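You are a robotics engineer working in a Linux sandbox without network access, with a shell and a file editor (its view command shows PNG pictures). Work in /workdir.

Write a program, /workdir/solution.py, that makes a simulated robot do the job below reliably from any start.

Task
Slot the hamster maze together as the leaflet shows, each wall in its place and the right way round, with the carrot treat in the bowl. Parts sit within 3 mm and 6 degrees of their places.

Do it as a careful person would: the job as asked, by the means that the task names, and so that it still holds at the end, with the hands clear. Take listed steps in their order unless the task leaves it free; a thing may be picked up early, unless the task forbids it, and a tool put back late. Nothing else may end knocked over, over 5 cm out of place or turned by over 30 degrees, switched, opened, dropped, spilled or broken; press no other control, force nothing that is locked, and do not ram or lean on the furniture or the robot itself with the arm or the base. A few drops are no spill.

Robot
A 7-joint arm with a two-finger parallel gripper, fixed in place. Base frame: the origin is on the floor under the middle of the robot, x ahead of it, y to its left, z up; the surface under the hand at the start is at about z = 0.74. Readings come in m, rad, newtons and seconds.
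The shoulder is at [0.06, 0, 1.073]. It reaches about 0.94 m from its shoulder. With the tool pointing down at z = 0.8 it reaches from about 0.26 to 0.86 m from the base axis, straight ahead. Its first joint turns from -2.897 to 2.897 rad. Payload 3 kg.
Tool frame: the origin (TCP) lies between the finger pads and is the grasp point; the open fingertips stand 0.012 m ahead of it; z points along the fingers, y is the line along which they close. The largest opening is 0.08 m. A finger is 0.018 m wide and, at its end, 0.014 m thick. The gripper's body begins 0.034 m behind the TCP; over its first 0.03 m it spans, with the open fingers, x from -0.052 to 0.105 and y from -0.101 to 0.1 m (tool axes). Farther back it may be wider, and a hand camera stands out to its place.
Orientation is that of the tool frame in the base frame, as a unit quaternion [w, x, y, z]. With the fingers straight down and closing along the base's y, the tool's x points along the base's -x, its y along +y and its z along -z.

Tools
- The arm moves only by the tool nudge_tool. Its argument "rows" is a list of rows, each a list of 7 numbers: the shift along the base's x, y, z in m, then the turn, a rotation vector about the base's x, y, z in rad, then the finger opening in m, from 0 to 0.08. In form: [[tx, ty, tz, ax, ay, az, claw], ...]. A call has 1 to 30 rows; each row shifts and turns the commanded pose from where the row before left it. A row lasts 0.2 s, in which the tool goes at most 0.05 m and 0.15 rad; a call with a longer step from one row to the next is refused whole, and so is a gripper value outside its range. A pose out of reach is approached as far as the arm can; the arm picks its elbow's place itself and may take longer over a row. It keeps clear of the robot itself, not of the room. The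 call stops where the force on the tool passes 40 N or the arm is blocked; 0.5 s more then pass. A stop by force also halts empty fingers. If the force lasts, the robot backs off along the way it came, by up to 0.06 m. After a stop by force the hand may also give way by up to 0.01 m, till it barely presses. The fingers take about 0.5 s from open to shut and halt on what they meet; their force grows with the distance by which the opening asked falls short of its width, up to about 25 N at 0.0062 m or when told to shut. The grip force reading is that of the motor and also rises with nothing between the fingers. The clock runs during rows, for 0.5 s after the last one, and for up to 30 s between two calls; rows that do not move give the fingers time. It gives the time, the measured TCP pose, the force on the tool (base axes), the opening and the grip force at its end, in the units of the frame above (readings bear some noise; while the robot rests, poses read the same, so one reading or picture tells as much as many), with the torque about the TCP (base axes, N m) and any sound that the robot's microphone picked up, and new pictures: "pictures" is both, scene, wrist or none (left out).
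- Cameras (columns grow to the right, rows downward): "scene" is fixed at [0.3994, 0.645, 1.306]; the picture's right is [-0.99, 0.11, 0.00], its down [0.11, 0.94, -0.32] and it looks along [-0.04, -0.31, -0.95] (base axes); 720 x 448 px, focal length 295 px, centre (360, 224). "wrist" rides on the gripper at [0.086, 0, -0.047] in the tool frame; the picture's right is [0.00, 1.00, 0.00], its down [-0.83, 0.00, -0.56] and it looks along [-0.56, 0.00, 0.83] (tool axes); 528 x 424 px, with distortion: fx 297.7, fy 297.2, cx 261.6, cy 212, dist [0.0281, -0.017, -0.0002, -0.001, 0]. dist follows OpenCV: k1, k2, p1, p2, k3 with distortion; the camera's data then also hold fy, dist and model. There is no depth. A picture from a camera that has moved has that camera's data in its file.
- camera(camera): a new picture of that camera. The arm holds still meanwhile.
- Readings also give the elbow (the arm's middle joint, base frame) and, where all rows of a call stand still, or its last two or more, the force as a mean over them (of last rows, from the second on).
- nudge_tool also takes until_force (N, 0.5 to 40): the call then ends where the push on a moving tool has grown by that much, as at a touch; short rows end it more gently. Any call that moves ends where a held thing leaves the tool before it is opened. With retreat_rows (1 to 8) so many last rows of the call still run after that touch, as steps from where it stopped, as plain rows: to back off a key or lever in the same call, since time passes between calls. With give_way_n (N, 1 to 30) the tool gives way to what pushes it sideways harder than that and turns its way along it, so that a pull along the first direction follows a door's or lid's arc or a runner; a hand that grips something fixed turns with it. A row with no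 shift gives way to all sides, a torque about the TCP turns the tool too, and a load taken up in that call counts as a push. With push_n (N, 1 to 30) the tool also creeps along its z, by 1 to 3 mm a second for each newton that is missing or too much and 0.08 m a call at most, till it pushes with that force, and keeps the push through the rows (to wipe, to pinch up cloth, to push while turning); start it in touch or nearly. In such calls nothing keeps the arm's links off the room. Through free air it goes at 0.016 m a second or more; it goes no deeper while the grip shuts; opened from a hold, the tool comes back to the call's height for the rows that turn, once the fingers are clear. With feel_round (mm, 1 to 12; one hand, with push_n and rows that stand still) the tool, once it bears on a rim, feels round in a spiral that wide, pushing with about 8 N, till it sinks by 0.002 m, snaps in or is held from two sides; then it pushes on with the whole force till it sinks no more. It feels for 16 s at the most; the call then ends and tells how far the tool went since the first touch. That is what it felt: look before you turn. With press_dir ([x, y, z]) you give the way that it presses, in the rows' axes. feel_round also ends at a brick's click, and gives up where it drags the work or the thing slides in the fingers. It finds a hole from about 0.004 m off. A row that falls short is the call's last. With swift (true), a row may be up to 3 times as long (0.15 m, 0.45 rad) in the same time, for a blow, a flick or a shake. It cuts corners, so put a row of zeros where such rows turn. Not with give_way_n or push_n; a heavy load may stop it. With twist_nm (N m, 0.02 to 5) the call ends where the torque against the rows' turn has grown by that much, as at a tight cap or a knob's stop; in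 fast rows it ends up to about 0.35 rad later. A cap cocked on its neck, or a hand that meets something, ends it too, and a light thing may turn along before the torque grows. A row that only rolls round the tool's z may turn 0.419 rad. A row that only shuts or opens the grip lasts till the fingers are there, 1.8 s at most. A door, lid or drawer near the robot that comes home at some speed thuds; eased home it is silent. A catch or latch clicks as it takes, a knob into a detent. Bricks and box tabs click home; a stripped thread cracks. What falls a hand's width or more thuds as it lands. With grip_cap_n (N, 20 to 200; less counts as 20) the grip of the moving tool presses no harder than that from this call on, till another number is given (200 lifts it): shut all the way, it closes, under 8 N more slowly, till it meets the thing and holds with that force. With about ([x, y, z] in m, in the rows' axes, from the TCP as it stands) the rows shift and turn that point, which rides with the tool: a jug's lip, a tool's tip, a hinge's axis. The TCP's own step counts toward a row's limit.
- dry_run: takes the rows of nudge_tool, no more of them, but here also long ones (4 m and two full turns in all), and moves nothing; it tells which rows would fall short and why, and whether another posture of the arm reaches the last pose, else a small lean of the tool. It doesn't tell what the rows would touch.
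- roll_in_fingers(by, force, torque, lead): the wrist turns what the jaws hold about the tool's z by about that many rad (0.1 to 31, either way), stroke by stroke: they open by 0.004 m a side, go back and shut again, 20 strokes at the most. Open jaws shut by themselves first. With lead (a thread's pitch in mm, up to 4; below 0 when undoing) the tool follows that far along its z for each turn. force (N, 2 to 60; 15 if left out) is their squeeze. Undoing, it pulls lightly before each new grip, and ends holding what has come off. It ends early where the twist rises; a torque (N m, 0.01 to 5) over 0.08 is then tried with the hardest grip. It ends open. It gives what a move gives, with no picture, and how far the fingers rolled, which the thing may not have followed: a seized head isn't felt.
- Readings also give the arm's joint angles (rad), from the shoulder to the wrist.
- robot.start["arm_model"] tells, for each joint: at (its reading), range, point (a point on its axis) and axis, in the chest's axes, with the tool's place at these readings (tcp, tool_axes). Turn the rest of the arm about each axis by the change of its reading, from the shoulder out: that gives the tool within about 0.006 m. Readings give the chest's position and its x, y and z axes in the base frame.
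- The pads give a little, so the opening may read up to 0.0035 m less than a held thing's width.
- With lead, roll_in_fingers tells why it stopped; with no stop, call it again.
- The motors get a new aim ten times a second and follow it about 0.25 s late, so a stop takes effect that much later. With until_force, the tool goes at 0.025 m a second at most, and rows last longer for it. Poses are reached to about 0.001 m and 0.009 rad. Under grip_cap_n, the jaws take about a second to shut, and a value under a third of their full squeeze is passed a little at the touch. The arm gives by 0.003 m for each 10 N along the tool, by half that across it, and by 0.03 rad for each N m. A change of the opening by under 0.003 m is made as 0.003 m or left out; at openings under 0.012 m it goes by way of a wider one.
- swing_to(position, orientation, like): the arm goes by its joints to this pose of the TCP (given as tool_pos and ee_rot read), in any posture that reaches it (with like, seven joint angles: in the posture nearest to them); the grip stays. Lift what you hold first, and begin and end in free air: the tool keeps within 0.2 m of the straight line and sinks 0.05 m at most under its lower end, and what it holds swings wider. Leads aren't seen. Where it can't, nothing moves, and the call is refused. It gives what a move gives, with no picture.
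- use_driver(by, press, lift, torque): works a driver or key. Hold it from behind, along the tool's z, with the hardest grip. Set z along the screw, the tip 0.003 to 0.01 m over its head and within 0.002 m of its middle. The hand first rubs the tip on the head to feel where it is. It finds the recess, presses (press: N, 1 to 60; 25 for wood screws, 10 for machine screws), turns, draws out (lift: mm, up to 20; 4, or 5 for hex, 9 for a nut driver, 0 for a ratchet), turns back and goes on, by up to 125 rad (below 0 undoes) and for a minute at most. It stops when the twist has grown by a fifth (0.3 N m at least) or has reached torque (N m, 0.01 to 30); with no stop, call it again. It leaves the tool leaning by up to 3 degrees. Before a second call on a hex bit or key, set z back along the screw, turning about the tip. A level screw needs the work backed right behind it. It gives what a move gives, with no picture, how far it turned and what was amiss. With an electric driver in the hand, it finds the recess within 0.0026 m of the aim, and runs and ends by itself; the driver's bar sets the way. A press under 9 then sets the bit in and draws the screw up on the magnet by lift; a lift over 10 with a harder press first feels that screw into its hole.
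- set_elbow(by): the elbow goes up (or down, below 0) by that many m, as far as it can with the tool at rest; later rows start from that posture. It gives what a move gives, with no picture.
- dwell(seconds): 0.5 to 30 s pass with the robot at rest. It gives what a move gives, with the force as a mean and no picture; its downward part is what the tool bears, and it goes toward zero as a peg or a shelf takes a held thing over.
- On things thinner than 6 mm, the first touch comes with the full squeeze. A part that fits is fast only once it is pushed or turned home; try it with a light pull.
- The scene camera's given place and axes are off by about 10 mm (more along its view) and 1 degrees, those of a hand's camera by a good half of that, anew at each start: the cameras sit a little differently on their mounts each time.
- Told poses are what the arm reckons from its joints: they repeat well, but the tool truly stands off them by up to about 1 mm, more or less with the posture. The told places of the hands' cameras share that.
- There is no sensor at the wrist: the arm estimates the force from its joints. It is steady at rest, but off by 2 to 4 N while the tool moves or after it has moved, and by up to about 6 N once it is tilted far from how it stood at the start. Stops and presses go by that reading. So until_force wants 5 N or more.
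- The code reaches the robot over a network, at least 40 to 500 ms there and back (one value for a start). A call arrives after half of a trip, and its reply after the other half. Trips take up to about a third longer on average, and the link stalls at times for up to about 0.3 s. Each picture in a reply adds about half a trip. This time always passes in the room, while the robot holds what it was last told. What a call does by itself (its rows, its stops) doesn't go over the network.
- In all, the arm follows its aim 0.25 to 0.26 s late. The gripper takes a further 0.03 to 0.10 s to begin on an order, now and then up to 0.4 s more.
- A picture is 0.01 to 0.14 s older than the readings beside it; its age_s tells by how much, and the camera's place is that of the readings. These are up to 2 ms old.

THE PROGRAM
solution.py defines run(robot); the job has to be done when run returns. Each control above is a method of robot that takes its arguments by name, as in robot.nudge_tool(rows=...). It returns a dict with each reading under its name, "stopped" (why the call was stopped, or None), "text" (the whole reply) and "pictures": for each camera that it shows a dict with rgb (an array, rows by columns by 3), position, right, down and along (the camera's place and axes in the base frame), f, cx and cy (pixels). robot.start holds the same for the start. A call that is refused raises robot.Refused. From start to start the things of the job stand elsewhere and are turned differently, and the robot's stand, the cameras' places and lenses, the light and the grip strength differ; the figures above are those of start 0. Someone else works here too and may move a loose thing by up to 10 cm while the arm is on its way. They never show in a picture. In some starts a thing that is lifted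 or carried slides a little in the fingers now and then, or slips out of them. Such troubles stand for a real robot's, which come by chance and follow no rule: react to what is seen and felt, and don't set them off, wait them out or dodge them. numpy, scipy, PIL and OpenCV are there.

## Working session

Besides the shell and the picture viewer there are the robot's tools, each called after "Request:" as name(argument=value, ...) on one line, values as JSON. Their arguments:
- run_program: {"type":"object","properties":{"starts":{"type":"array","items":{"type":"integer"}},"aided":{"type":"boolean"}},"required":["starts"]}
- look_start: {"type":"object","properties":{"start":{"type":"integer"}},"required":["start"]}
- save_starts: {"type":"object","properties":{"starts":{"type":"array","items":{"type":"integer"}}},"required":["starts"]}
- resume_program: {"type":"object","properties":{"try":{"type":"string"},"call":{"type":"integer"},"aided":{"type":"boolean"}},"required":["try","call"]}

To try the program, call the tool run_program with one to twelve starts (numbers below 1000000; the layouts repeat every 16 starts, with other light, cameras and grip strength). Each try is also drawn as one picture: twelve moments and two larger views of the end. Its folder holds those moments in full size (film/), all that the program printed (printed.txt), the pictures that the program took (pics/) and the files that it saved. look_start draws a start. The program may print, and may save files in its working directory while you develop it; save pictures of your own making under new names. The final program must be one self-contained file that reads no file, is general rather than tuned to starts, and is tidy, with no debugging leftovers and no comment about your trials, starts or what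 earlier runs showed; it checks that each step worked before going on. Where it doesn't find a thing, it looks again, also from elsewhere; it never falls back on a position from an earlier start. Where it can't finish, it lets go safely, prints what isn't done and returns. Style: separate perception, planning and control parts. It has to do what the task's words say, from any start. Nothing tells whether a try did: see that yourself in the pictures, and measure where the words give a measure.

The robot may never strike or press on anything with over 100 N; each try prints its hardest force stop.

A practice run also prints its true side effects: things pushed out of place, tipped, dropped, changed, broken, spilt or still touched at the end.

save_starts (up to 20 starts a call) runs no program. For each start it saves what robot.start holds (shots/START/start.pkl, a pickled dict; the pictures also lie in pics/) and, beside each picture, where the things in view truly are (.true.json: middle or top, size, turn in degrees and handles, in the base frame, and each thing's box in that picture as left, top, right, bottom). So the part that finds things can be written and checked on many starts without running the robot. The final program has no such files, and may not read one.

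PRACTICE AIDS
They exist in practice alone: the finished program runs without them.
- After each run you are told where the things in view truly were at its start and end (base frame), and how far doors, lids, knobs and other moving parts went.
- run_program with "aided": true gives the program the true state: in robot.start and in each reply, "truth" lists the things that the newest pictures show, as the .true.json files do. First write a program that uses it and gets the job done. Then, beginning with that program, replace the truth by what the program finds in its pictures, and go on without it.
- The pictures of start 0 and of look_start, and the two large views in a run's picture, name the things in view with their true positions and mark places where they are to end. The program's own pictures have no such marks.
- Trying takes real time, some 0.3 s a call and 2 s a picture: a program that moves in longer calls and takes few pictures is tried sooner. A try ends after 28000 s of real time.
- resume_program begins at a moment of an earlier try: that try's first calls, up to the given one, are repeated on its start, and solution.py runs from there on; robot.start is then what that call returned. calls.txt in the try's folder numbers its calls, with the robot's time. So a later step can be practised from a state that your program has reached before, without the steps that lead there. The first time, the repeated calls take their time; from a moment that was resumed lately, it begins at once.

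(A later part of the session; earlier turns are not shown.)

```bash
cd /workdir && cat src/50_plan.py
```

```text
# ----------------------------------------------------------------------------------------------
# Planning
# ----------------------------------------------------------------------------------------------

def tool_down(position, yaw=0.0, lean=0.0):
    """Fingers down, closing along x with the camera toward -y; then leant (camera lower) and turned about z."""
    down = np.array([[0, -1, 0, 0], [-1, 0, 0, 0], [0, 0, -1, 0], [0, 0, 0, 1.0]])
    return pose(position, yaw * EZ) @ pose(rotvec=lean * EX) @ down


def camera_at(position, yaw=0.0, lean=0.0):
    return tool_down(position, yaw, lean) @ pose(-MOUNT[:3, 3])


def yaw_of(tool):
    return np.arctan2(-tool[1, 1], -tool[0, 1])


def viewpoint(target, distance, yaw=0.0, lean=0.0, swing=0.0):
    """The tool pose that shows the target from a distance, clear of the fingers; `swing` takes it round to one side."""
    tool = tool_down(target, yaw, lean) @ pose(-MOUNT[:3, 3] - distance * np.array([-0.45, 0, 0.89]))
    return turned(tool, swing * pose(rotvec=yaw * EZ)[:3, 1], target)


class Reach:
    """The arm's kinematics with the elbow straight up, for poses in the board frame."""

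    MARGINS = np.array([0.1, 0.1, 0.1, 0.12, 0.2, 0.15, 0.15])
    LEAST_BEND, NEAREST, MIDDLE = 0.7, 0.26, 0.5

    def __init__(self, start):
        model = start["arm_model"]
        self.chest = pose(start["chest position"])
        self.points, self.axes, self.at = (np.array(model[key], float) for key in ("point", "axis", "at"))
        self.axes = unit(self.axes)
        self.tool = pose(model["tcp"], Rotation.from_matrix(np.array(model["tool_axes"]).T).as_rotvec())
        self.low, self.high = np.array(model["range"]).T + [self.MARGINS, -self.MARGINS]
        self.low[3] = self.LEAST_BEND
        self.board = np.eye(4)

    def forward(self, joints):
        """The tool's pose in the chest's frame, and its Jacobian."""
        frame, points, axes = np.eye(4), [], []
        for point, axis, angle in zip(self.points, self.axes, joints - self.at):
            points.append(apply(frame, point))
            axes.append(frame[:3, :3] @ axis)
            step = pose(rotvec=angle * axis)
            step[:3, 3] = point - step[:3, :3] @ point
            frame = frame @ step
        frame = frame @ self.tool
        return frame, np.hstack([np.cross(axes, frame[:3, 3] - np.array(points)), axes]).T

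    def bearing(self, target):
        position = (inverse(self.chest) @ self.board @ target)[:3, 3] - self.points[0]
        return np.arctan2(position[1], position[0])

    def roll(self, target):
        """About where the last joint stands for this pose."""
        closing = (self.board @ target)[:3, 1]
        middle = (self.low[6] + self.high[6]) / 2
        return (self.bearing(target) + np.arctan2(closing[0], closing[1]) - middle + np.pi) % (2 * np.pi) - np.pi + middle

    def joints(self, target):
        """Joint angles that reach the pose with room to spare, or None."""
        goal = inverse(self.chest) @ self.board @ target
        if np.linalg.norm(goal[:2, 3]) < self.NEAREST:
            return None
        joints = np.clip([self.bearing(target), 0.4, 0, 1.8, 0, 0.9, self.roll(target)], self.low, self.high)
        for _ in range(25):
            frame, jacobian = self.forward(joints)
            error = np.concatenate(difference(goal, frame))
            if np.abs(error).max() < 5e-4:
                return joints
            jacobian[:, 2] = 0
            step = jacobian.T @ np.linalg.solve(jacobian @ jacobian.T + 1e-4 * np.eye(6), error)
            joints = np.clip(joints + step / max(1, np.abs(step).max() / 0.4), self.low, self.high)
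        return None

    def easy(self, target):
        """The pose, moved toward the middle of the arm's range as far as needed to be easily reached, or None."""
        shoulder = apply(inverse(self.board) @ self.chest, self.points[0])
        outward = (target[:3, 3] - shoulder) * (1, 1, 0)
        way = unit(outward) * np.sign(self.MIDDLE - np.linalg.norm(outward))
        for distance in np.arange(0, 0.16, 0.015):
            joints = self.joints(shifted(target, distance * way))
            if joints is not None and joints[3] > 1.0:
                return shifted(target, distance * way)
        return None

    def route(self, start, goal, step=np.inf):
        """Poses from start to goal, at most about `step` apart, that turn the wrist the way which its last joint allows."""
        turn = (self.bearing(goal) - self.roll(goal)) - (self.bearing(start) - self.roll(start))
        shift, rest = difference(goal, turned(start, turn * EZ, start[:3, 3]))
        rest = pose(rotvec=-turn * EZ)[:3, :3] @ rest
        here = start[:3, 3]
        count = 1 + int(max(abs(turn) / 2.0, (np.linalg.norm(shift) + 0.13 * abs(turn)) / step))
        return [shifted(turned(turned(start, k * rest, here), k * turn * EZ, here), k * shift)
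                for k in np.arange(1, count + 1) / count]


def box_points(box, spacing):
    axes = [np.linspace(-half, half, max(int(np.ceil(2 * half / spacing)), 1) + 1) for half in box.half]
    points = np.stack(np.meshgrid(*axes), axis=-1).reshape(-1, 3)
    return apply(box.frame, points[np.any(np.abs(points) > box.half - 1e-9, axis=1)])


HAND_POINTS = np.vstack([box_points(Box.between(low, high), 0.008) for low, high in (
    ((-0.020, -0.101, -0.110), (0.020, 0.101, -0.034)),
    ((-0.052, -0.030, -0.110), (0.035, 0.030, -0.044)),
    ((0.065, -0.022, -0.110), (0.125, 0.022, -0.058)),
    ((0.082, -0.008, -0.058), (0.090, 0.008, -0.046)),
    ((-0.050, -0.050, -0.200), (0.050, 0.050, -0.110)))])
LEAFLET_ROOM = Box.between((-0.25, 0.225, -0.1), (0.35, 0.5, 0.26))
SLIDE, STEEPEST_LEAN = 0.018, 68 * DEG


def room_for_hand(tool, opening, obstacles, rises=(0.0, 0.02, 0.04, 0.07)):
    """The least gap between the hand and the obstacles as it comes straight down to a pose; below 0 if too tight."""
    fingers = np.vstack([box_points(box, 0.004) for box in finger_boxes(tool, opening)])
    body = apply(tool, HAND_POINTS)
    room = np.inf
    for box in obstacles + [LEAFLET_ROOM]:
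        if box.distance(tool[:3, 3]) < 0.25:
            for rise in rises:
                room = min(room, box.distance(body + rise * EZ).min() - 0.006,
                           box.distance(fingers + rise * EZ).min() - 0.0015)
                if room < 0:
                    return room
    return room


def travel_height(way, opening, load, obstacles):
    """How high the TCP has to be along a way for the hand and its load (boxes in the tool frame) to pass over everything."""
    cell, corner = 0.004, np.array([-0.9, -0.9])
    skyline = np.full((450, 450), TABLE_Z, np.float32)
    for corners in sorted((box_points(box, np.inf) for box in obstacles), key=lambda corners: corners[:, 2].max()):
        cv2.fillConvexPoly(skyline, cv2.convexHull(np.int32((corners[:, :2] - corner) / cell)), float(corners[:, 2].max()))
    skyline = ndimage.maximum_filter(skyline, 9)
    points = np.vstack([HAND_POINTS] + [box_points(box, 0.015) for box in finger_boxes(np.eye(4), opening)]
                       + [box_points(box, 0.015) + SLIDE * EZ for box in load])
    height = 0.0
    for tool in way:
        x, y, z = apply(tool, points).T
        rows, columns = np.clip(np.int32(([y, x] - corner[:, None]) / cell), 0, len(skyline) - 1)
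        height = max(height, np.max(skyline[rows, columns] - z) + tool[2, 3] + 0.015)
    return height


def holds(part):
    """Ways to hold a part, as (cost, the tool's pose in the part's frame)."""
    found = []
    if isinstance(part, Wall):
        for yaw, along, lean, depth in product((90, -90), (0, 5, -5, 10, -10, 30, -30, 40, -40, 50, -50, 60, -60),
                                               (0, 10, 20, 30), (20, 11)):
            hold = tool_down((along * MM, 0, part.shape.height - depth * MM), yaw * DEG, lean * DEG)
            if wall_box(part.shape, np.eye(4)).distance(apply(hold, HAND_POINTS)).min() > 0.008:
                found.append((abs(along) / 30 + lean / 8 + (20 - depth) / 8, hold))
    elif isinstance(part, Post):
        for yaw, lean, back in product(range(0, 360, 30), np.array([0, 20, -20, 45, -45, 55, -55, 65, -65, 88, -88]), (0, 8.5, 10)):
            if lean or not back:
                grip = (0, -np.sign(lean) * back * MM, POST_HEAD_Z - 0.004 * (abs(lean) < 30))
                found.append((abs(lean) / 60 + back / 10, pose(rotvec=yaw * DEG * EZ) @ tool_down(grip, 0, lean * DEG)))
    else:
        bowl = isinstance(part, Bowl)
        fingertip = BOWL_HEIGHT - 0.0125 if bowl else CARROT_SIDE / 2 - 0.007
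        yaws = ([(yaw, 0) for yaw in range(0, 360, 15)] if bowl else
                [(yaw + skew, abs(skew) / 15) for yaw in range(0, 360, 90) for skew in (0, 7, -7, 18, -18)])
        for lean in np.array([0, 15, -15, 23, -23, 32, -32, 45, -45]) * DEG:
            z = fingertip + 0.012 * np.cos(lean) + 0.009 * abs(np.sin(lean))
            for yaw, cost in yaws:
                hold = pose(rotvec=yaw * DEG * EZ) @ tool_down((0, -0.008 * np.sin(lean), z), 0, lean)
                found.append((cost + abs(lean) / (25 * DEG), hold))
    return found


def homes(part, floor):
    """The poses in which a part is at home."""
    if isinstance(part, Wall):
        turns = (0, 180) if part.symmetric else (0,)
    else:
        turns = range(0, 360, 90 if isinstance(part, Carrot) else 15)
    return [floor @ part.home @ pose(rotvec=turn * DEG * EZ) for turn in turns]


def nearest_home(part, floor):
    return min(homes(part, floor), key=lambda home: np.linalg.norm(difference(home, part.frame)[1]))


def at_home(part, floor):
    home = nearest_home(part, floor)
    shift = apply(part.frame, part.middle) - apply(home, part.middle)
    if isinstance(part, Wall):
        return above_home(part, floor) and shift[2] < 0.0022 and abs(part.frame[2, 0]) < DEG
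    return np.linalg.norm(shift) < 0.0024 and tilt(part.frame) < 5 * DEG


def above_home(wall, floor):
    """Whether a wall has entered its place all along, though it may not be right down."""
    ends = np.outer((-1, 1), wall.shape.half * EX)
    offsets = apply(inverse(nearest_home(wall, floor)) @ wall.frame, ends) - ends
    return np.abs(offsets[:, :2]).max() < 0.004 and offsets[:, 2].max() < wall.entry - 0.003 and tilt(wall.frame) < 10 * DEG


def slot_of(wall):
    """The rack slot that a wall stands in, turned the wall's way, or None."""
    for slot, turn in product(RACKS[LONG] + RACKS[CROSS], (0, np.pi)):
        slot = slot @ pose(rotvec=turn * EZ)
        (along, across, up), (roll, pitch, yaw) = difference(inverse(slot) @ wall.frame, np.eye(4))
        if abs(along) < 0.06 and max(abs(across), abs(up)) < 0.003 and abs(roll) < 8 * DEG and max(abs(pitch), abs(yaw)) < DEG:
            return slot
    return None


def free_slots(wall, obstacles):
    """The poses in which a wall can be stood in its rack."""
    slots = [slot @ pose(rotvec=turn * EZ) for slot in RACKS[wall.shape] for turn in (0, np.pi)]
    return [slot for slot in slots
            if all(box.distance(box_points(wall_box(wall.shape, slot), 0.01)).min() > 0.008 for box in obstacles)]


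def open_width(part):
    return part.width + (0.020 if isinstance(part, Wall) else 0.016)


def strain(tool, opening, obstacles, reach):
    """What it costs to be tight for room or at arm's length; infinite where the hand can't get to."""
    room = room_for_hand(tool, opening, obstacles) if -tool[2, 2] > np.cos(STEEPEST_LEAN) else -1
    postures = [reach.joints(shifted(tool, rise * EZ)) for rise in (0, 0.13)] if room >= 0 else [None]
    if any(joints is None for joints in postures):
        return np.inf
    return 0.5 * max(0.0, 1 - room / 0.005) + 10 * max(0.0, 0.95 - postures[0][3])


def awkward(tool, reach):
    """What it costs to have the wrist turned far, or the tool leaning."""
    return 0.25 * (reach.roll(tool) + 0.8) ** 2 + np.arccos(-np.clip(tool[2, 2], -1, 1)) / (60 * DEG) + 3 * abs(tool[2, 1])


def plan_carry(part, candidates, goals, obstacles, reach):
    """The best hold with which the part can be taken and set at one of the goals: (hold, goal) or None."""
    best_cost, best = np.inf, None
    for cost, hold in sorted(((cost + awkward(part.frame @ hold, reach), hold) for cost, hold in candidates),
                             key=lambda item: item[0]):
        if cost >= best_cost:
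            break
        cost += strain(part.frame @ hold, open_width(part), obstacles, reach)
        for goal in sorted(goals, key=lambda goal: awkward(goal @ hold, reach)):
            total = cost + 0.3 * awkward(goal @ hold, reach)
            if total >= best_cost:
                break
            total += strain(goal @ hold, part.width + 0.009, obstacles, reach)
            if total < best_cost:
                best_cost, best = total, (hold, as_held(part, goal, hold))
    return best


def plan_tipping(bowl, obstacles, reach):
    """A hold and a goal that turn a bowl which is not upright far enough for it to fall onto its next side."""
    candidates = [(back / 10, shifted(tool_down(bowl.middle, yaw, lean * DEG), back * MM * bowl.frame[2, :3]))
                  for yaw, lean, back in product((0, np.pi), range(-180, 180, 5), (3, 8))]
    middle = apply(bowl.frame, bowl.middle)
    goal = shifted(turned(bowl.frame, -60 * DEG * bowl.frame[:3, 0], middle), 0.006 * EZ)
    return plan_carry(bowl, candidates, [goal], obstacles, reach)


def slides(part, obstacles):
    """The ways in which a part can be slid, as lists of poses, those that end most in the open first.

    A lying post swings about its tip; other parts go straight.
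    """
    def room(frame):
        return min(box.distance(apply(frame, body)).min() for box in standing + [LEAFLET_ROOM])

    if isinstance(part, Post):
        ways = [[turned(part.frame, side * turn * DEG * EZ, part.frame[:3, 3]) for turn in range(0, 100, 10)] for side in (-1, 1)]
    else:
        ways = [[shifted(part.frame, length * MM * way) for length in range(0, 160, 10)] for way in Outline.circle(0 * EZ, 1, 24).points]
    box = part.boxes(np.eye(4))[-1]
    body, start, found = box_points(box, 0.01), (part.frame @ box.frame)[:3, 3], []
    standing = [box for box in obstacles if box_points(box, np.inf)[:, 2].max() > apply(part.frame, body)[:, 2].min() + 0.005]
    for way in ways:
        for count, frame in enumerate(way[1:], 2):
            end = apply(frame, body).mean(axis=0)
            if room(frame) < min(room(part.frame), 0.003) - MM or end[1] < min(start[1], TABLE_EDGE_Y + 0.04):
                break
            drop = ground_level(start) - ground_level(end + 0.02 * unit(end - start))
            found.append((0.3 * np.linalg.norm(end - start) + abs(drop) - min(room(frame), 0.07), way[:count]))
    return [way for _, way in sorted(found, key=lambda item: item[0]) if len(way) > 2]


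def plan_rakes(part, post, obstacles, reach):
    """Ways to slide a small part with a post's tip, in it or behind it: (hold, the post's poses, where the part ends)."""
    inside = isinstance(part, Bowl) and tilt(part.frame) < 20 * DEG
    contacts, radius = (np.outer((0.09, 0.07), EZ), POST_RADIUS) if isinstance(part, Post) else ([part.middle], 0.6 * part.width)
    upright = [(cost, hold) for cost, hold in holds(post) if cost == 0]
    for way, contact in product(slides(part, obstacles), contacts):
        points = np.array([apply(frame, contact) for frame in way])
        back = np.full(len(way), POST_RADIUS - BOWL_BORE if inside else POST_RADIUS + radius)
        back[0] = 0 if inside else back[0] + 0.0025
        tips = points - back[:, None] * unit(np.gradient(points, axis=0)) - min(radius / 2, 0.006) * EZ
        if min(box.distance(tips + POST_RADIUS * EZ).min() for box in obstacles) > POST_RADIUS + 0.0007:
            plan = plan_carry(post, upright, [pose(tips[0], turn * DEG * EZ) for turn in range(0, 360, 30)], obstacles, reach)
            if plan:
                yield plan[0], [shifted(plan[1], tip - tips[0]) for tip in tips], way[-1]


def plan_drags(part, obstacles, reach):
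    """Ways to slide a part under one fingertip of the wide open tool: (the tool's pose, the shift)."""
    def feasible(tool):
        return strain(tool, WIDE_OPEN, obstacles, reach) < np.inf

    point = apply(part.frame, part.middle) + EZ * part.width / 2
    tools = [tool_down(point, yaw * DEG, lean * DEG) @ pose(rotvec=-side * roll * DEG * EX)
             @ pose((0, side * (WIDE_OPEN / 2 + 0.007), -FINGERTIP))
             for yaw, lean, roll, side in product(range(0, 360, 10), (0, 12, -12), (0, 5), (-1, 1))]
    tools = list(islice(filter(feasible, sorted(tools, key=lambda tool: awkward(tool, reach))), 12))
    for way in slides(part, obstacles)[:60]:
        shift = way[-1][:3, 3] - way[0][:3, 3]
        for tool in tools:
            if all(feasible(shifted(tool, share * shift)) for share in (1, 0.5, 0.25, 0.75)):
                yield tool, shift
                break


def resting_places(post, obstacles):
    """Free places on the board where a post can be laid down."""
    places = [axis_frame((x, y, BOARD_Z + 0.006), unit(way + 0.04 * EZ)) @ pose(-post.middle)
              for x, y in ((-0.215, -0.115), (0.215, -0.135), (0.3, -0.135)) for way in Outline.circle(0 * EZ, 1, 12).points]
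    axis = np.linspace(0, POST_HEIGHT, 12)[:, None] * EZ
    return [place for place in places if all(ground_level(point) == BOARD_Z for point in apply(place, axis))
            and all(box.distance(apply(place, axis) + 0.008 * EZ).min() > 0.01 for box in obstacles)]
```

```bash
cd /workdir && cat src/40_parts.py
```

```text
def hues(rgb):
    """The logarithms of red to green and of blue to green."""
    logs = np.log(np.maximum(rgb, 0) + 4)
    return np.stack([logs[..., 0] - logs[..., 1], logs[..., 2] - logs[..., 1]], axis=-1)


def colour_mask(part, rgb):
    """The pixels that have the colour of a bowl, a carrot or a post's head."""
    red, blue = np.moveaxis(hues(cv2.GaussianBlur(rgb, (0, 0), 1.1)), -1, 0)
    if isinstance(part, Bowl):
        return ndimage.binary_fill_holes((blue - red > 0.33) & (blue > 0.06))
    if isinstance(part, Carrot):
        return (red > 0.6) & (blue < -0.65)
    return (red > 0.9) & (blue > -0.7) if part.colour == "red" else (red < -0.35) & (blue < -0.25)


def ground_spots(part, view):
    """Middles of the coloured patches that may be the bowl or the carrot, the likeliest first."""
    height, area = (BOWL_HEIGHT, 0.001) if isinstance(part, Bowl) else (CARROT_SIDE, 0.0003)
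    mask = colour_mask(part, view.picture.rgb)
    if not mask.any():
        return []
    ground = view.picture.on_level(view.eye, np.argwhere(mask)[:, ::-1], BOARD_Z + height / 2)
    mask[mask] = ~hidden([Box(box.frame, box.half + 0.003) for box in view.blockers], view.eye, ground)
    labels, count = ndimage.label(ndimage.binary_opening(mask, iterations=2))
    found = []
    for label in range(1, count + 1):
        hull = cv2.convexHull(np.argwhere(labels == label)[:, ::-1].astype(np.int32))
        pixels = np.argwhere(cv2.fillConvexPoly(np.zeros(mask.shape, np.uint8), hull, 1))[:, ::-1]
        point = view.picture.on_level(view.eye, pixels.mean(axis=0), BOARD_Z + height / 2)[0]
        point = view.picture.on_level(view.eye, pixels.mean(axis=0), ground_level(point) + height / 2)[0]
        depth = apply(inverse(view.eye), point)[2]
        misfit = abs(np.log(len(pixels) * depth ** 2 / view.picture.focal.prod() / area))
        if misfit < 1.3 and on_table(point):
            found.append((misfit, point))
    return [point for _, point in sorted(found, key=lambda item: item[0])]


def head_spots(post, alike, view, other):
    """Points at which both views show a patch of the colour of a post's head, not counting the walls that look `alike`."""
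    def roundness(view):
        mask = colour_mask(post, view.picture.rgb)
        if mask.any():
            mask[mask] = ~hidden(alike, view.eye, view.picture.on_level(view.eye, np.argwhere(mask)[:, ::-1], TABLE_Z))
        return cv2.GaussianBlur(np.float32(mask), (0, 0), 4) - cv2.GaussianBlur(np.float32(mask), (0, 0), 12)

    first, second, found = roundness(view), roundness(other), []
    for row, column in np.argwhere((first == ndimage.maximum_filter(first, 11)) & (first > 0.15)):
        line = np.linspace(*(view.picture.on_level(view.eye, (column, row), z)[0] for z in (TABLE_Z, 0.13)), 150)
        free = view.shows(line) & other.shows(line) & (distance_from(view.blockers, line) > 0.002)
        votes = sample(second, other.picture.project(other.eye, line)[None])[0] * free
        if votes.max() > 0.15 and on_table(line[np.argmax(votes)]):
            found.append((-votes.max() - first[row, column], line[np.argmax(votes)]))
    return [point for _, point in sorted(found, key=lambda item: item[0])]


@dataclass
class Cue:
    """Edges to look for in an image of a view. `outline` gives them for a camera place in the part's frame."""
    view: View
    image: np.ndarray
    outline: Callable
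    contrast: float


def fit_pose(cues, starts, spread, pivot, reaches=(5, 3, 2)):
    """Fits a part's pose to its edges. From each start it may shift and turn about the pivot by about `spread`.

    Returns the best pose and the share of its edges that were found.
    """
    def frame_of(p):
        return start @ pose(p[:3] + pivot, p[3:6]) @ pose(np.negative(pivot))

    def misses(p):
        back = inverse(frame_of(p))
        return np.concatenate([e.misses(back @ cue.view.eye) for e, cue in zip(edges, cues)])

    results = []
    for start in starts:
        fit = np.zeros(6)
        for reach in reaches:
            frame = frame_of(fit)
            edges = [cue.view.edges(cue.image, frame, cue.outline(apply(inverse(frame), cue.view.eye[:3, 3])),
                                    reach, cue.contrast) for cue in cues]
            fit = robust_fit(misses, fit, np.maximum(spread, 1e-7), max(0.25 * reach, 0.5))
        good = np.sum(np.exp(-0.5 * (misses(fit) / 0.7) ** 2))
        results.append((frame_of(fit), good / max(sum(e.sought for e in edges), 20)))
    return max(results, key=lambda result: result[1])


def likeliest(cues, frames, shifts, count):
    """Of all the frames, each moved by all the shifts, those whose outlines lie best on the pictures' edges."""
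    scores = np.zeros((len(frames), len(shifts)))
    for cue in cues:
        picture, eye = cue.view.picture, cue.view.eye
        slopes = [cv2.Sobel(cv2.GaussianBlur(cue.image, (0, 0), 1.3), -1, *way) / 8 for way in ((1, 0), (0, 1))]
        for row, frame in zip(scores, frames):
            outline = cue.outline(apply(inverse(frame), eye[:3, 3])).moved(frame)
            outline = outline.only(cue.view.shows(outline.points))
            if len(outline.points):
                pixels = picture.project(eye, outline.points + shifts[:, None])
                slope = sum(np.atleast_3d(sample(image, pixels)) * normal[:, None]
                            for image, normal in zip(slopes, outline.normals(picture, eye).T))
                slope = slope[..., 0] if cue.image.ndim == 2 else np.linalg.norm(slope, axis=2)
                row += np.tanh(slope / (2 * cue.contrast)).sum(axis=1)
    found = []
    for _ in range(count):
        k, j = np.unravel_index(np.argmax(scores), scores.shape)
        scores[k, np.linalg.norm(shifts - shifts[j], axis=1) < 0.005] = -np.inf
        found.append(shifted(frames[k], shifts[j]))
    return found


def grid(*axes):
    return np.stack(np.meshgrid(*axes, indexing="ij"), axis=-1).reshape(-1, len(axes))


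AROUND = grid(np.arange(-14, 15, 2), np.arange(-14, 15, 2), (-4, 0, 4)) * MM


def round_sides(eye, low, high, count):
    """The two lines that bound a round piece, from a (radius, z) to a higher one, as seen from a point."""
    (r0, z0), (r1, z1) = low, high
    facing = unit(eye * (1, 1, 0))
    cos = np.clip((r0 + (r1 - r0) * (eye[2] - z0) / (z1 - z0)) / np.linalg.norm(eye[:2]), -0.9, 0.9)
    outs = [cos * facing + way * np.sqrt(1 - cos ** 2) * np.cross(EZ, facing) for way in (-1, 1)]
    return Outline.join([Outline.line(r0 * out + z0 * EZ, r1 * out + z1 * EZ, -out, count) for out in outs])


def round_end(eye, radius, z, inward, count):
    """The arc that bounds the end of a round piece as seen from a point; the piece lies `inward` along z of it."""
    ring = Outline.circle((0, 0, z), radius, 3 * count, -1)
    return ring.only(ring.toward @ unit(eye * (1, 1, 0)) * np.sign((eye[2] - z) * inward) < -0.5)


def bowl_cues(view):
    def rim(eye):
        if eye[2] < BOWL_HEIGHT:
            return round_end(eye, BOWL_RADIUS, BOWL_HEIGHT, -1, 14)
        top = (0, 0, BOWL_HEIGHT)
        return Outline.join([Outline.circle(top, BOWL_BORE, 40), Outline.circle(top, BOWL_RADIUS, 40, -1)])

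    def body(eye):
        return Outline.join([round_end(eye, BOWL_FOOT, 0.0008, 1, 16),
                             round_sides(eye, (BOWL_FOOT, 0.002), (BOWL_FOOT, 0.010), 6),
                             round_sides(eye, (BOWL_RADIUS, 0.018), (BOWL_RADIUS, 0.026), 4)])

    return [Cue(view, view.picture.rgb @ np.float32([-0.4, 0, 1]), rim, 2.0), Cue(view, view.picture.rgb, body, 4.0)]


def carrot_cues(view):
    def outline(eye):
        half, parts = CARROT_SIDE / 2, []
        for along, a, b in ((EX, EY, EZ), (EY, EZ, EX), (EZ, EX, EY)):
            for one, other in ((a, b), (a, -b), (-a, b), (-a, -b)):
                if (eye @ one > half) != (eye @ other > half):
                    middle = (one + other) * half
                    parts.append(Outline.line(middle - 0.8 * half * along, middle + 0.8 * half * along, -one - other, 7))
        return Outline.join(parts)

    red, green, _ = cv2.split(view.picture.rgb)
    return [Cue(view, np.clip((red - green) / (red + green + 15), 0.05, 0.4), outline, 0.025)]


def post_cues(view):
    def body(eye):
        neck, shoulder = POST_HEAD_SPAN
        return Outline.join([round_sides(eye, (POST_RADIUS, 0.016), (POST_RADIUS, 0.085), 14),
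                             round_end(eye, POST_HEAD_RADIUS, neck, 1, 10),
                             round_sides(eye, (POST_HEAD_RADIUS, neck + 0.001), (POST_HEAD_RADIUS, shoulder - 0.001), 3),
                             round_sides(eye, (0.0060, shoulder + 0.003), (0.0027, POST_HEIGHT - 0.001), 5),
                             round_end(eye, 0.002, POST_HEIGHT, -1, 6)])

    def tip(eye):
        return Outline.join([round_end(eye, POST_RADIUS, 0.0013, 1, 12),
                             round_sides(eye, (POST_RADIUS, 0.003), (POST_RADIUS, 0.016), 5)])

    return [Cue(view, view.picture.rgb, body, 4.0), Cue(view, view.picture.rgb @ np.float32([1, 0, -1.5]), tip, 2.0)]


def wall_profile(shape):
    """The straight edges of a wall without its doorways, in the wall's middle plane."""
    half, height, (low, high) = shape.half, shape.height, shape.slot_span
    joints = np.r_[-half, shape.slots, half]
    parts = [Outline.line((side * half, 0, 0.003), (side * half, 0, height - 0.003), -side * EX, 10) for side in (-1, 1)]
    parts += [Outline.line((slot + side * 0.0023, 0, low + 0.005), (slot + side * 0.0023, 0, high - 0.005), side * EX, 4)
              for slot in shape.slots for side in (-1, 1)]
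    for left, right in zip(joints[:-1], joints[1:]):
        count = round((right - left) / 0.012)
        parts.append(Outline.line((left + 0.004, 0, height), (right - 0.004, 0, height), -EZ, count))
    return Outline.join(parts)


def wall_cues(view, shape, profile=None):
    profile = profile or wall_profile(shape)

    def outline(eye):
        cut_hidden = np.sign(np.sum((eye - profile.points) * profile.toward, axis=1))
        return Outline(profile.points + np.outer(cut_hidden * np.sign(eye[1]) * THICKNESS / 2, EY),
                       profile.along, profile.toward)

    return [Cue(view, view.picture.rgb, outline, 5.0)]


def cues_of(part, views):
    if isinstance(part, Wall):
        return [cue for view in views for cue in wall_cues(view, part.shape)]
    return [cue for view in views for cue in {Bowl: bowl_cues, Carrot: carrot_cues, Post: post_cues}[type(part)](view)]


def locate_bowl(bowl, views, middle):
    """The bowl near a point. It may stand askew, as over the board's edge, or lie on its side."""
    def best(leans):
        starts = likeliest(cues, [pose(middle, lean) @ pose(-bowl.middle) for lean in leans], AROUND, 8)
        return fit_pose(cues, starts, (0.005, 0.005, 0.004, 0.2, 0.2, 0), bowl.middle)

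    cues, ways = cues_of(bowl, views), Outline.circle(np.zeros(3), 1, 24).points
    frame, share = best([0 * EX, *25 * DEG * ways[::3]])
    if share < 0.55:
        frame, share = max((frame, share), best([np.pi * EX, *90 * DEG * ways]), key=lambda result: result[1])
    level = ground_level(frame[:3, 3])
    if tilt(frame) < 8 * DEG and abs(frame[2, 3] - level) < 0.004:
        rim = apply(frame, (0, 0, BOWL_HEIGHT))
        return fit_pose(cues, [pose((*rim[:2], level))], (0.003, 0.003, 0.0002, 0, 0, 0), bowl.middle, (3, 2))
    return axis_frame(frame[:3, 3], frame[:3, 2]), share


def locate_carrot(carrot, views, middle):
    """The carrot near a point: flat on the ground, unless it fits much better askew."""
    cues, turns = cues_of(carrot, views), np.outer((0, 22, 45, 67), EZ) * DEG
    starts = likeliest(cues, [pose(middle, turn) for turn in turns], AROUND, 4)
    free = fit_pose(cues, starts, (0.004, 0.004, 0.004, 0.2, 0.2, 0.4), carrot.middle)
    middle = np.r_[free[0][:2, 3], ground_level(free[0][:3, 3]) + CARROT_SIDE / 2]
    flat = fit_pose(cues, [pose(middle, turn) for turn in turns], (0.004, 0.004, 0.0005, 0, 0, 0.4), carrot.middle)
    return flat if flat[1] > 0.75 * free[1] else free


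def locate_post(post, views, head):
    """A post whose head is near a point. It may stand, lean or lie; its shaft shows as a bar that leads off the head."""
    ways = np.vstack([Outline.circle(np.sin(rise) * EZ, np.cos(rise), int(180 * np.cos(rise)) + 1).points
                      for rise in np.arange(-90, 21, 2) * DEG])
    shafts = head + ways[:, None] * np.linspace(0.018, 0.1, 21)[:, None]
    room = distance_from(views[0].blockers + fixed_boxes(), shafts)
    rests = (room[:, :-4].min(axis=1) > 0) & (room[:, 8:].min(axis=1) < 0.01) & (shafts[:, -1, 2] > TABLE_Z - 0.004)
    ways, shafts = ways[rests], shafts[rests]
    if not rests.any():
        return pose(head), 0.0
    scores = np.zeros(len(ways))
    for view in views:
        image = cv2.GaussianBlur(np.log(view.picture.rgb + 10), (0, 0), 1.5)
        aside = 1.8 * POST_RADIUS * unit(np.cross(ways[:, None], shafts - view.eye[:3, 3]))
        left, middle, right = (sample(image, view.picture.project(view.eye, shafts + k * aside)) for k in (-1, 0, 1))
        contrast = np.minimum(np.linalg.norm(middle - left, axis=2), np.linalg.norm(middle - right, axis=2))
        woody = np.exp(-0.5 * np.sum(((middle[..., ::2] - middle[..., 1:2] - SHAFT_HUE) / (0.25, 0.45)) ** 2, axis=2))
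        scores += np.sum(np.where(view.shows(shafts), np.tanh(contrast / 0.3) * woody, 0.4), axis=1)
    starts, pivot = [], POST_HEAD_Z * EZ
    for _ in range(8):
        way = ways[np.argmax(scores)]
        scores[ways @ way > np.cos(5 * DEG)] = 0
        starts.append(axis_frame(head, -way) @ pose(-pivot))
    frame, share = fit_pose(cues_of(post, views), starts, (0.004, 0.004, 0.004, 0.05, 0.05, 0), pivot, (6, 3, 2))
    return axis_frame(frame[:3, 3], frame[:3, 2]), share


def confirm(part, views, frame):
    """A part at a pose where it was left. A bowl or a post may also lean, or have stuck a little above it."""
    if isinstance(part, Wall):
        return fit_pose(cues_of(part, views), [frame], (0.001, 0.0005, 0.0003, 0.02, 0.002, 0.002), np.zeros(3), (2, 2))
    cues = cues_of(part, views)
    leaning = [frame @ pose(rotvec=lean * DEG) for lean in grid(range(-4, 5), range(-4, 5), [0])]
    starts = [frame] + likeliest(cues, leaning, np.outer(range(0, 14, 2), MM * EZ), 4)
    return fit_pose(cues, starts, (0.002, 0.002, 0.004, 0.03, 0.03, 0), np.zeros(3))


def carrot_in_bowl(carrot, view, bowl):
    """Whether enough orange shows in the mouth of the bowl."""
    mouth = np.vstack([Outline.circle(BOWL_HEIGHT * EZ, radius, count).points
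                       for radius, count in ((0.003, 6), (0.007, 14), (0.011, 22))])
    pixels = view.picture.project(view.eye, apply(bowl, mouth))
    return sample(colour_mask(carrot, view.picture.rgb).astype(np.float32), pixels[None]).mean() > 0.1


def face_points(frame, eye, xs, zs):
    """Points on the face of a wall that is turned to the camera."""
    side = np.sign(apply(inverse(frame), eye[:3, 3])[1]) * (THICKNESS / 2 + 1e-4)
    return apply(frame, np.stack(np.meshgrid(xs, side, zs), axis=-1).reshape(-1, 3))


def wall_colour(view, shape, frame):
    xs = np.add.outer(shape.bays, (-0.015, -0.005, 0.005, 0.015)).ravel()
    points = face_points(frame, view.eye, xs, shape.height - np.array([0.008, 0.013]))
    return hues(np.median(view.colours(points), axis=0))


def right_way_round(wall, view, frame):
    """The wall's pose, or that pose turned end for end, whichever puts its doorways where they show."""
    shape, marks = wall.shape, []
    for bay in shape.bays:
        z = shape.door_height - np.array([0.005, 0.008, 0.011])
        door, card = (np.log(np.maximum(view.colours(face_points(frame, view.eye, bay + np.array(xs), z)), 0) + 4)
                      for xs in ((-0.006, 0.0, 0.006), (-0.024, 0.024)))
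        change = np.median(door, axis=0) - np.median(card, axis=0)
        marks.append(np.linalg.norm(change - 0.7 * change.mean()))
    turned_round = np.dot(marks, wall.doors[::-1]) > np.dot(marks, wall.doors) + 0.15
    return frame @ pose(rotvec=np.pi * EZ) if turned_round else frame


def place_in_slot(views, shape, slot):
    """Finds how far along its slot a racked wall stands, by its ends and slits."""
    profile = wall_profile(shape)
    profile = profile.only((profile.along[:, 2] > 0.5) & (profile.points[:, 2] > RAIL_Z - BOARD_Z))
    starts = [slot @ pose(shift * MM * EX) for shift in range(-36, 37, 6)]
    found, share = fit_pose([cue for view in views for cue in wall_cues(view, shape, profile)], starts,
                            (0.005, 0.0003, 0, 0.01, 0, 0), np.zeros(3), (4, 2))
    return slot @ pose((inverse(slot) @ found)[0, 3] * EX), share


def clamped(part, frame):
    """A part's pose in the tool frame as the closing jaws leave it: in their middle, with its y across them."""
    up = unit(frame[:3, 2] * (1, 0, 1))
    across = EY * (np.sign(frame[1, 1]) if isinstance(part, Wall) else 1)
    result = pose(frame[:3, 3] * (1, 0, 1))
    result[:3, :3] = np.array([np.cross(across, up), across, up]).T
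    return result


def as_held(part, frame, hold):
    """A part's pose, turned about its own z as `clamped` will turn it for this hold."""
    return frame @ hold @ clamped(part, inverse(hold))


class Held:
    """A part in the fingers. `in_hand` is its pose in the tool frame."""

    def __init__(self, part, tool):
        self.part = part
        self.in_hand = self.gripped = clamped(part, inverse(tool) @ part.frame)
        self.pivot = inverse(self.gripped)[:3, 3]

    def slid(self, along, up, turn):
        return self.gripped @ pose(self.pivot + (along, 0, up), turn * EY) @ pose(-self.pivot)

    def measure(self, view):
        """Brings `in_hand` up to date. Returns False if the part has moved too far to be followed."""
        return True


class HeldRound(Held):
    """Follows a bowl or a post in the fingers by its edges."""

    def measure(self, view):
        def fit(starts, spread):
            return fit_pose(cues, [view.tool @ start for start in starts], spread, self.pivot)

        cues = cues_of(self.part, [view])
        turns = np.arange(-9, 10, 3) if isinstance(self.part, Post) else (-8, 0, 8)
        frame, share = fit([self.gripped], (0.0007, 0.0003, 0.0007, 0.01, 0.01, 0))
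        if share < 0.75:
            moved = fit([self.in_hand] + [self.slid(0, up * MM, turn * DEG) for up in range(-15, 4, 3) for turn in turns],
                        (0.0015, 0.0003, 0.0015, 0.01, 0.03, 0))
            if moved[1] > share + 0.1:
                frame, share = moved
        if share > 0.3:
            self.in_hand = inverse(view.tool) @ frame
        self.share = share
        return True


class HeldWall(Held):
    """Follows a wall in the fingers by the pattern of its corrugated top edge, which the camera sees from close by."""

    def __init__(self, part, view):
        super().__init__(part, view.tool)
        shape = part.shape
        self.camera = inverse(view.tool) @ view.eye
        xs = np.arange(-shape.half + 0.003, shape.half - 0.003, 0.0004)
        self.strip = np.stack(np.meshgrid(xs, np.array([-1.1, 0, 1.1]) * MM, shape.height), axis=-1)[:, :, 0]
        pixels = view.picture.project(self.camera, apply(self.gripped, self.strip))
        keep = view.picture.contains(pixels[1], 6) & (np.abs(xs - self.pivot[0]) > 0.014)
        if shape is LONG:
            keep &= np.min(np.abs(xs[:, None] - shape.slots), axis=1) > 0.006
        self.strip = self.strip[:, keep]
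        self.slide = np.zeros(3)
        self.pattern = self.read(view.picture, self.slide[None])[0][0]

    def read(self, picture, slides):
        """The top edge's pattern for each slide (along, up, turn), and where it lies in the picture."""
        x, y, z = np.moveaxis(self.strip - self.pivot, -1, 0)
        along, up, turn = slides.T[..., None, None]
        cos, sin = np.cos(turn), np.sin(turn)
        points = np.stack(np.broadcast_arrays(along + cos * x + sin * z, y, up - sin * x + cos * z), axis=-1)
        pixels = picture.project(self.camera, apply(self.gripped, points + self.pivot))
        grey = np.log(cv2.GaussianBlur(picture.rgb.sum(axis=2), (0, 0), 1.0) + 20)
        values = sample(grey, pixels.reshape(len(slides), -1, 2)).reshape(pixels.shape[:-1])
        return values - ndimage.gaussian_filter1d(values, 12, axis=2), picture.contains(pixels)

    def likeness(self, picture, slides):
        values, inside = self.read(picture, slides)
        a, b = values * inside, self.pattern * inside
        match = np.sum(a * b, axis=(1, 2)) / np.sqrt(np.sum(a * a, axis=(1, 2)) * np.sum(b * b, axis=(1, 2)) + 1e-9)
        return match * np.minimum(inside.mean(axis=(1, 2)) + 0.25, 1)

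    def measure(self, view):
        def best(slides):
            likeness = self.likeness(view.picture, slides)
            score = likeness - np.minimum(0.03 * np.linalg.norm(slides[:, :2], axis=1) / MM, 0.06)
            return slides[np.argmax(score)], likeness[np.argmax(score)]

        slide, likeness = best(np.vstack([grid([0], [0], np.arange(-6, 6, 0.1) * DEG), self.slide]))
        for scale in (0.4, 0.3, 0.3, 0.2, 0.1, 0.05):
            slide, likeness = best(slide + scale * grid(*[np.arange(-2, 3)] * 3) * (MM, MM, DEG))
        self.share = likeness
        if likeness < 0.75 or np.abs(slide[:2]).max() > 0.002:
            return False
        self.slide, self.in_hand = slide, self.slid(*slide)
        return True


def follow(part, view):
    """Begins to follow a part that has just been gripped, as far as the camera can see it."""
    held = Held(part, view.tool)
    if isinstance(part, Carrot) or not in_sight(part, inverse(held.in_hand)):
        return held
    return HeldWall(part, view) if isinstance(part, Wall) else HeldRound(part, view.tool)


def in_sight(part, hold):
    """Whether the camera has a good view of a wall's top edge or a post's shaft, when the part is held like this."""
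    if isinstance(part, Wall):
        return abs(hold[2, 0]) < 5 * DEG and hold[0, 3] * hold[0, 0] < 0.062
    return not isinstance(part, Post) or hold[2, 0] < 5 * DEG
```

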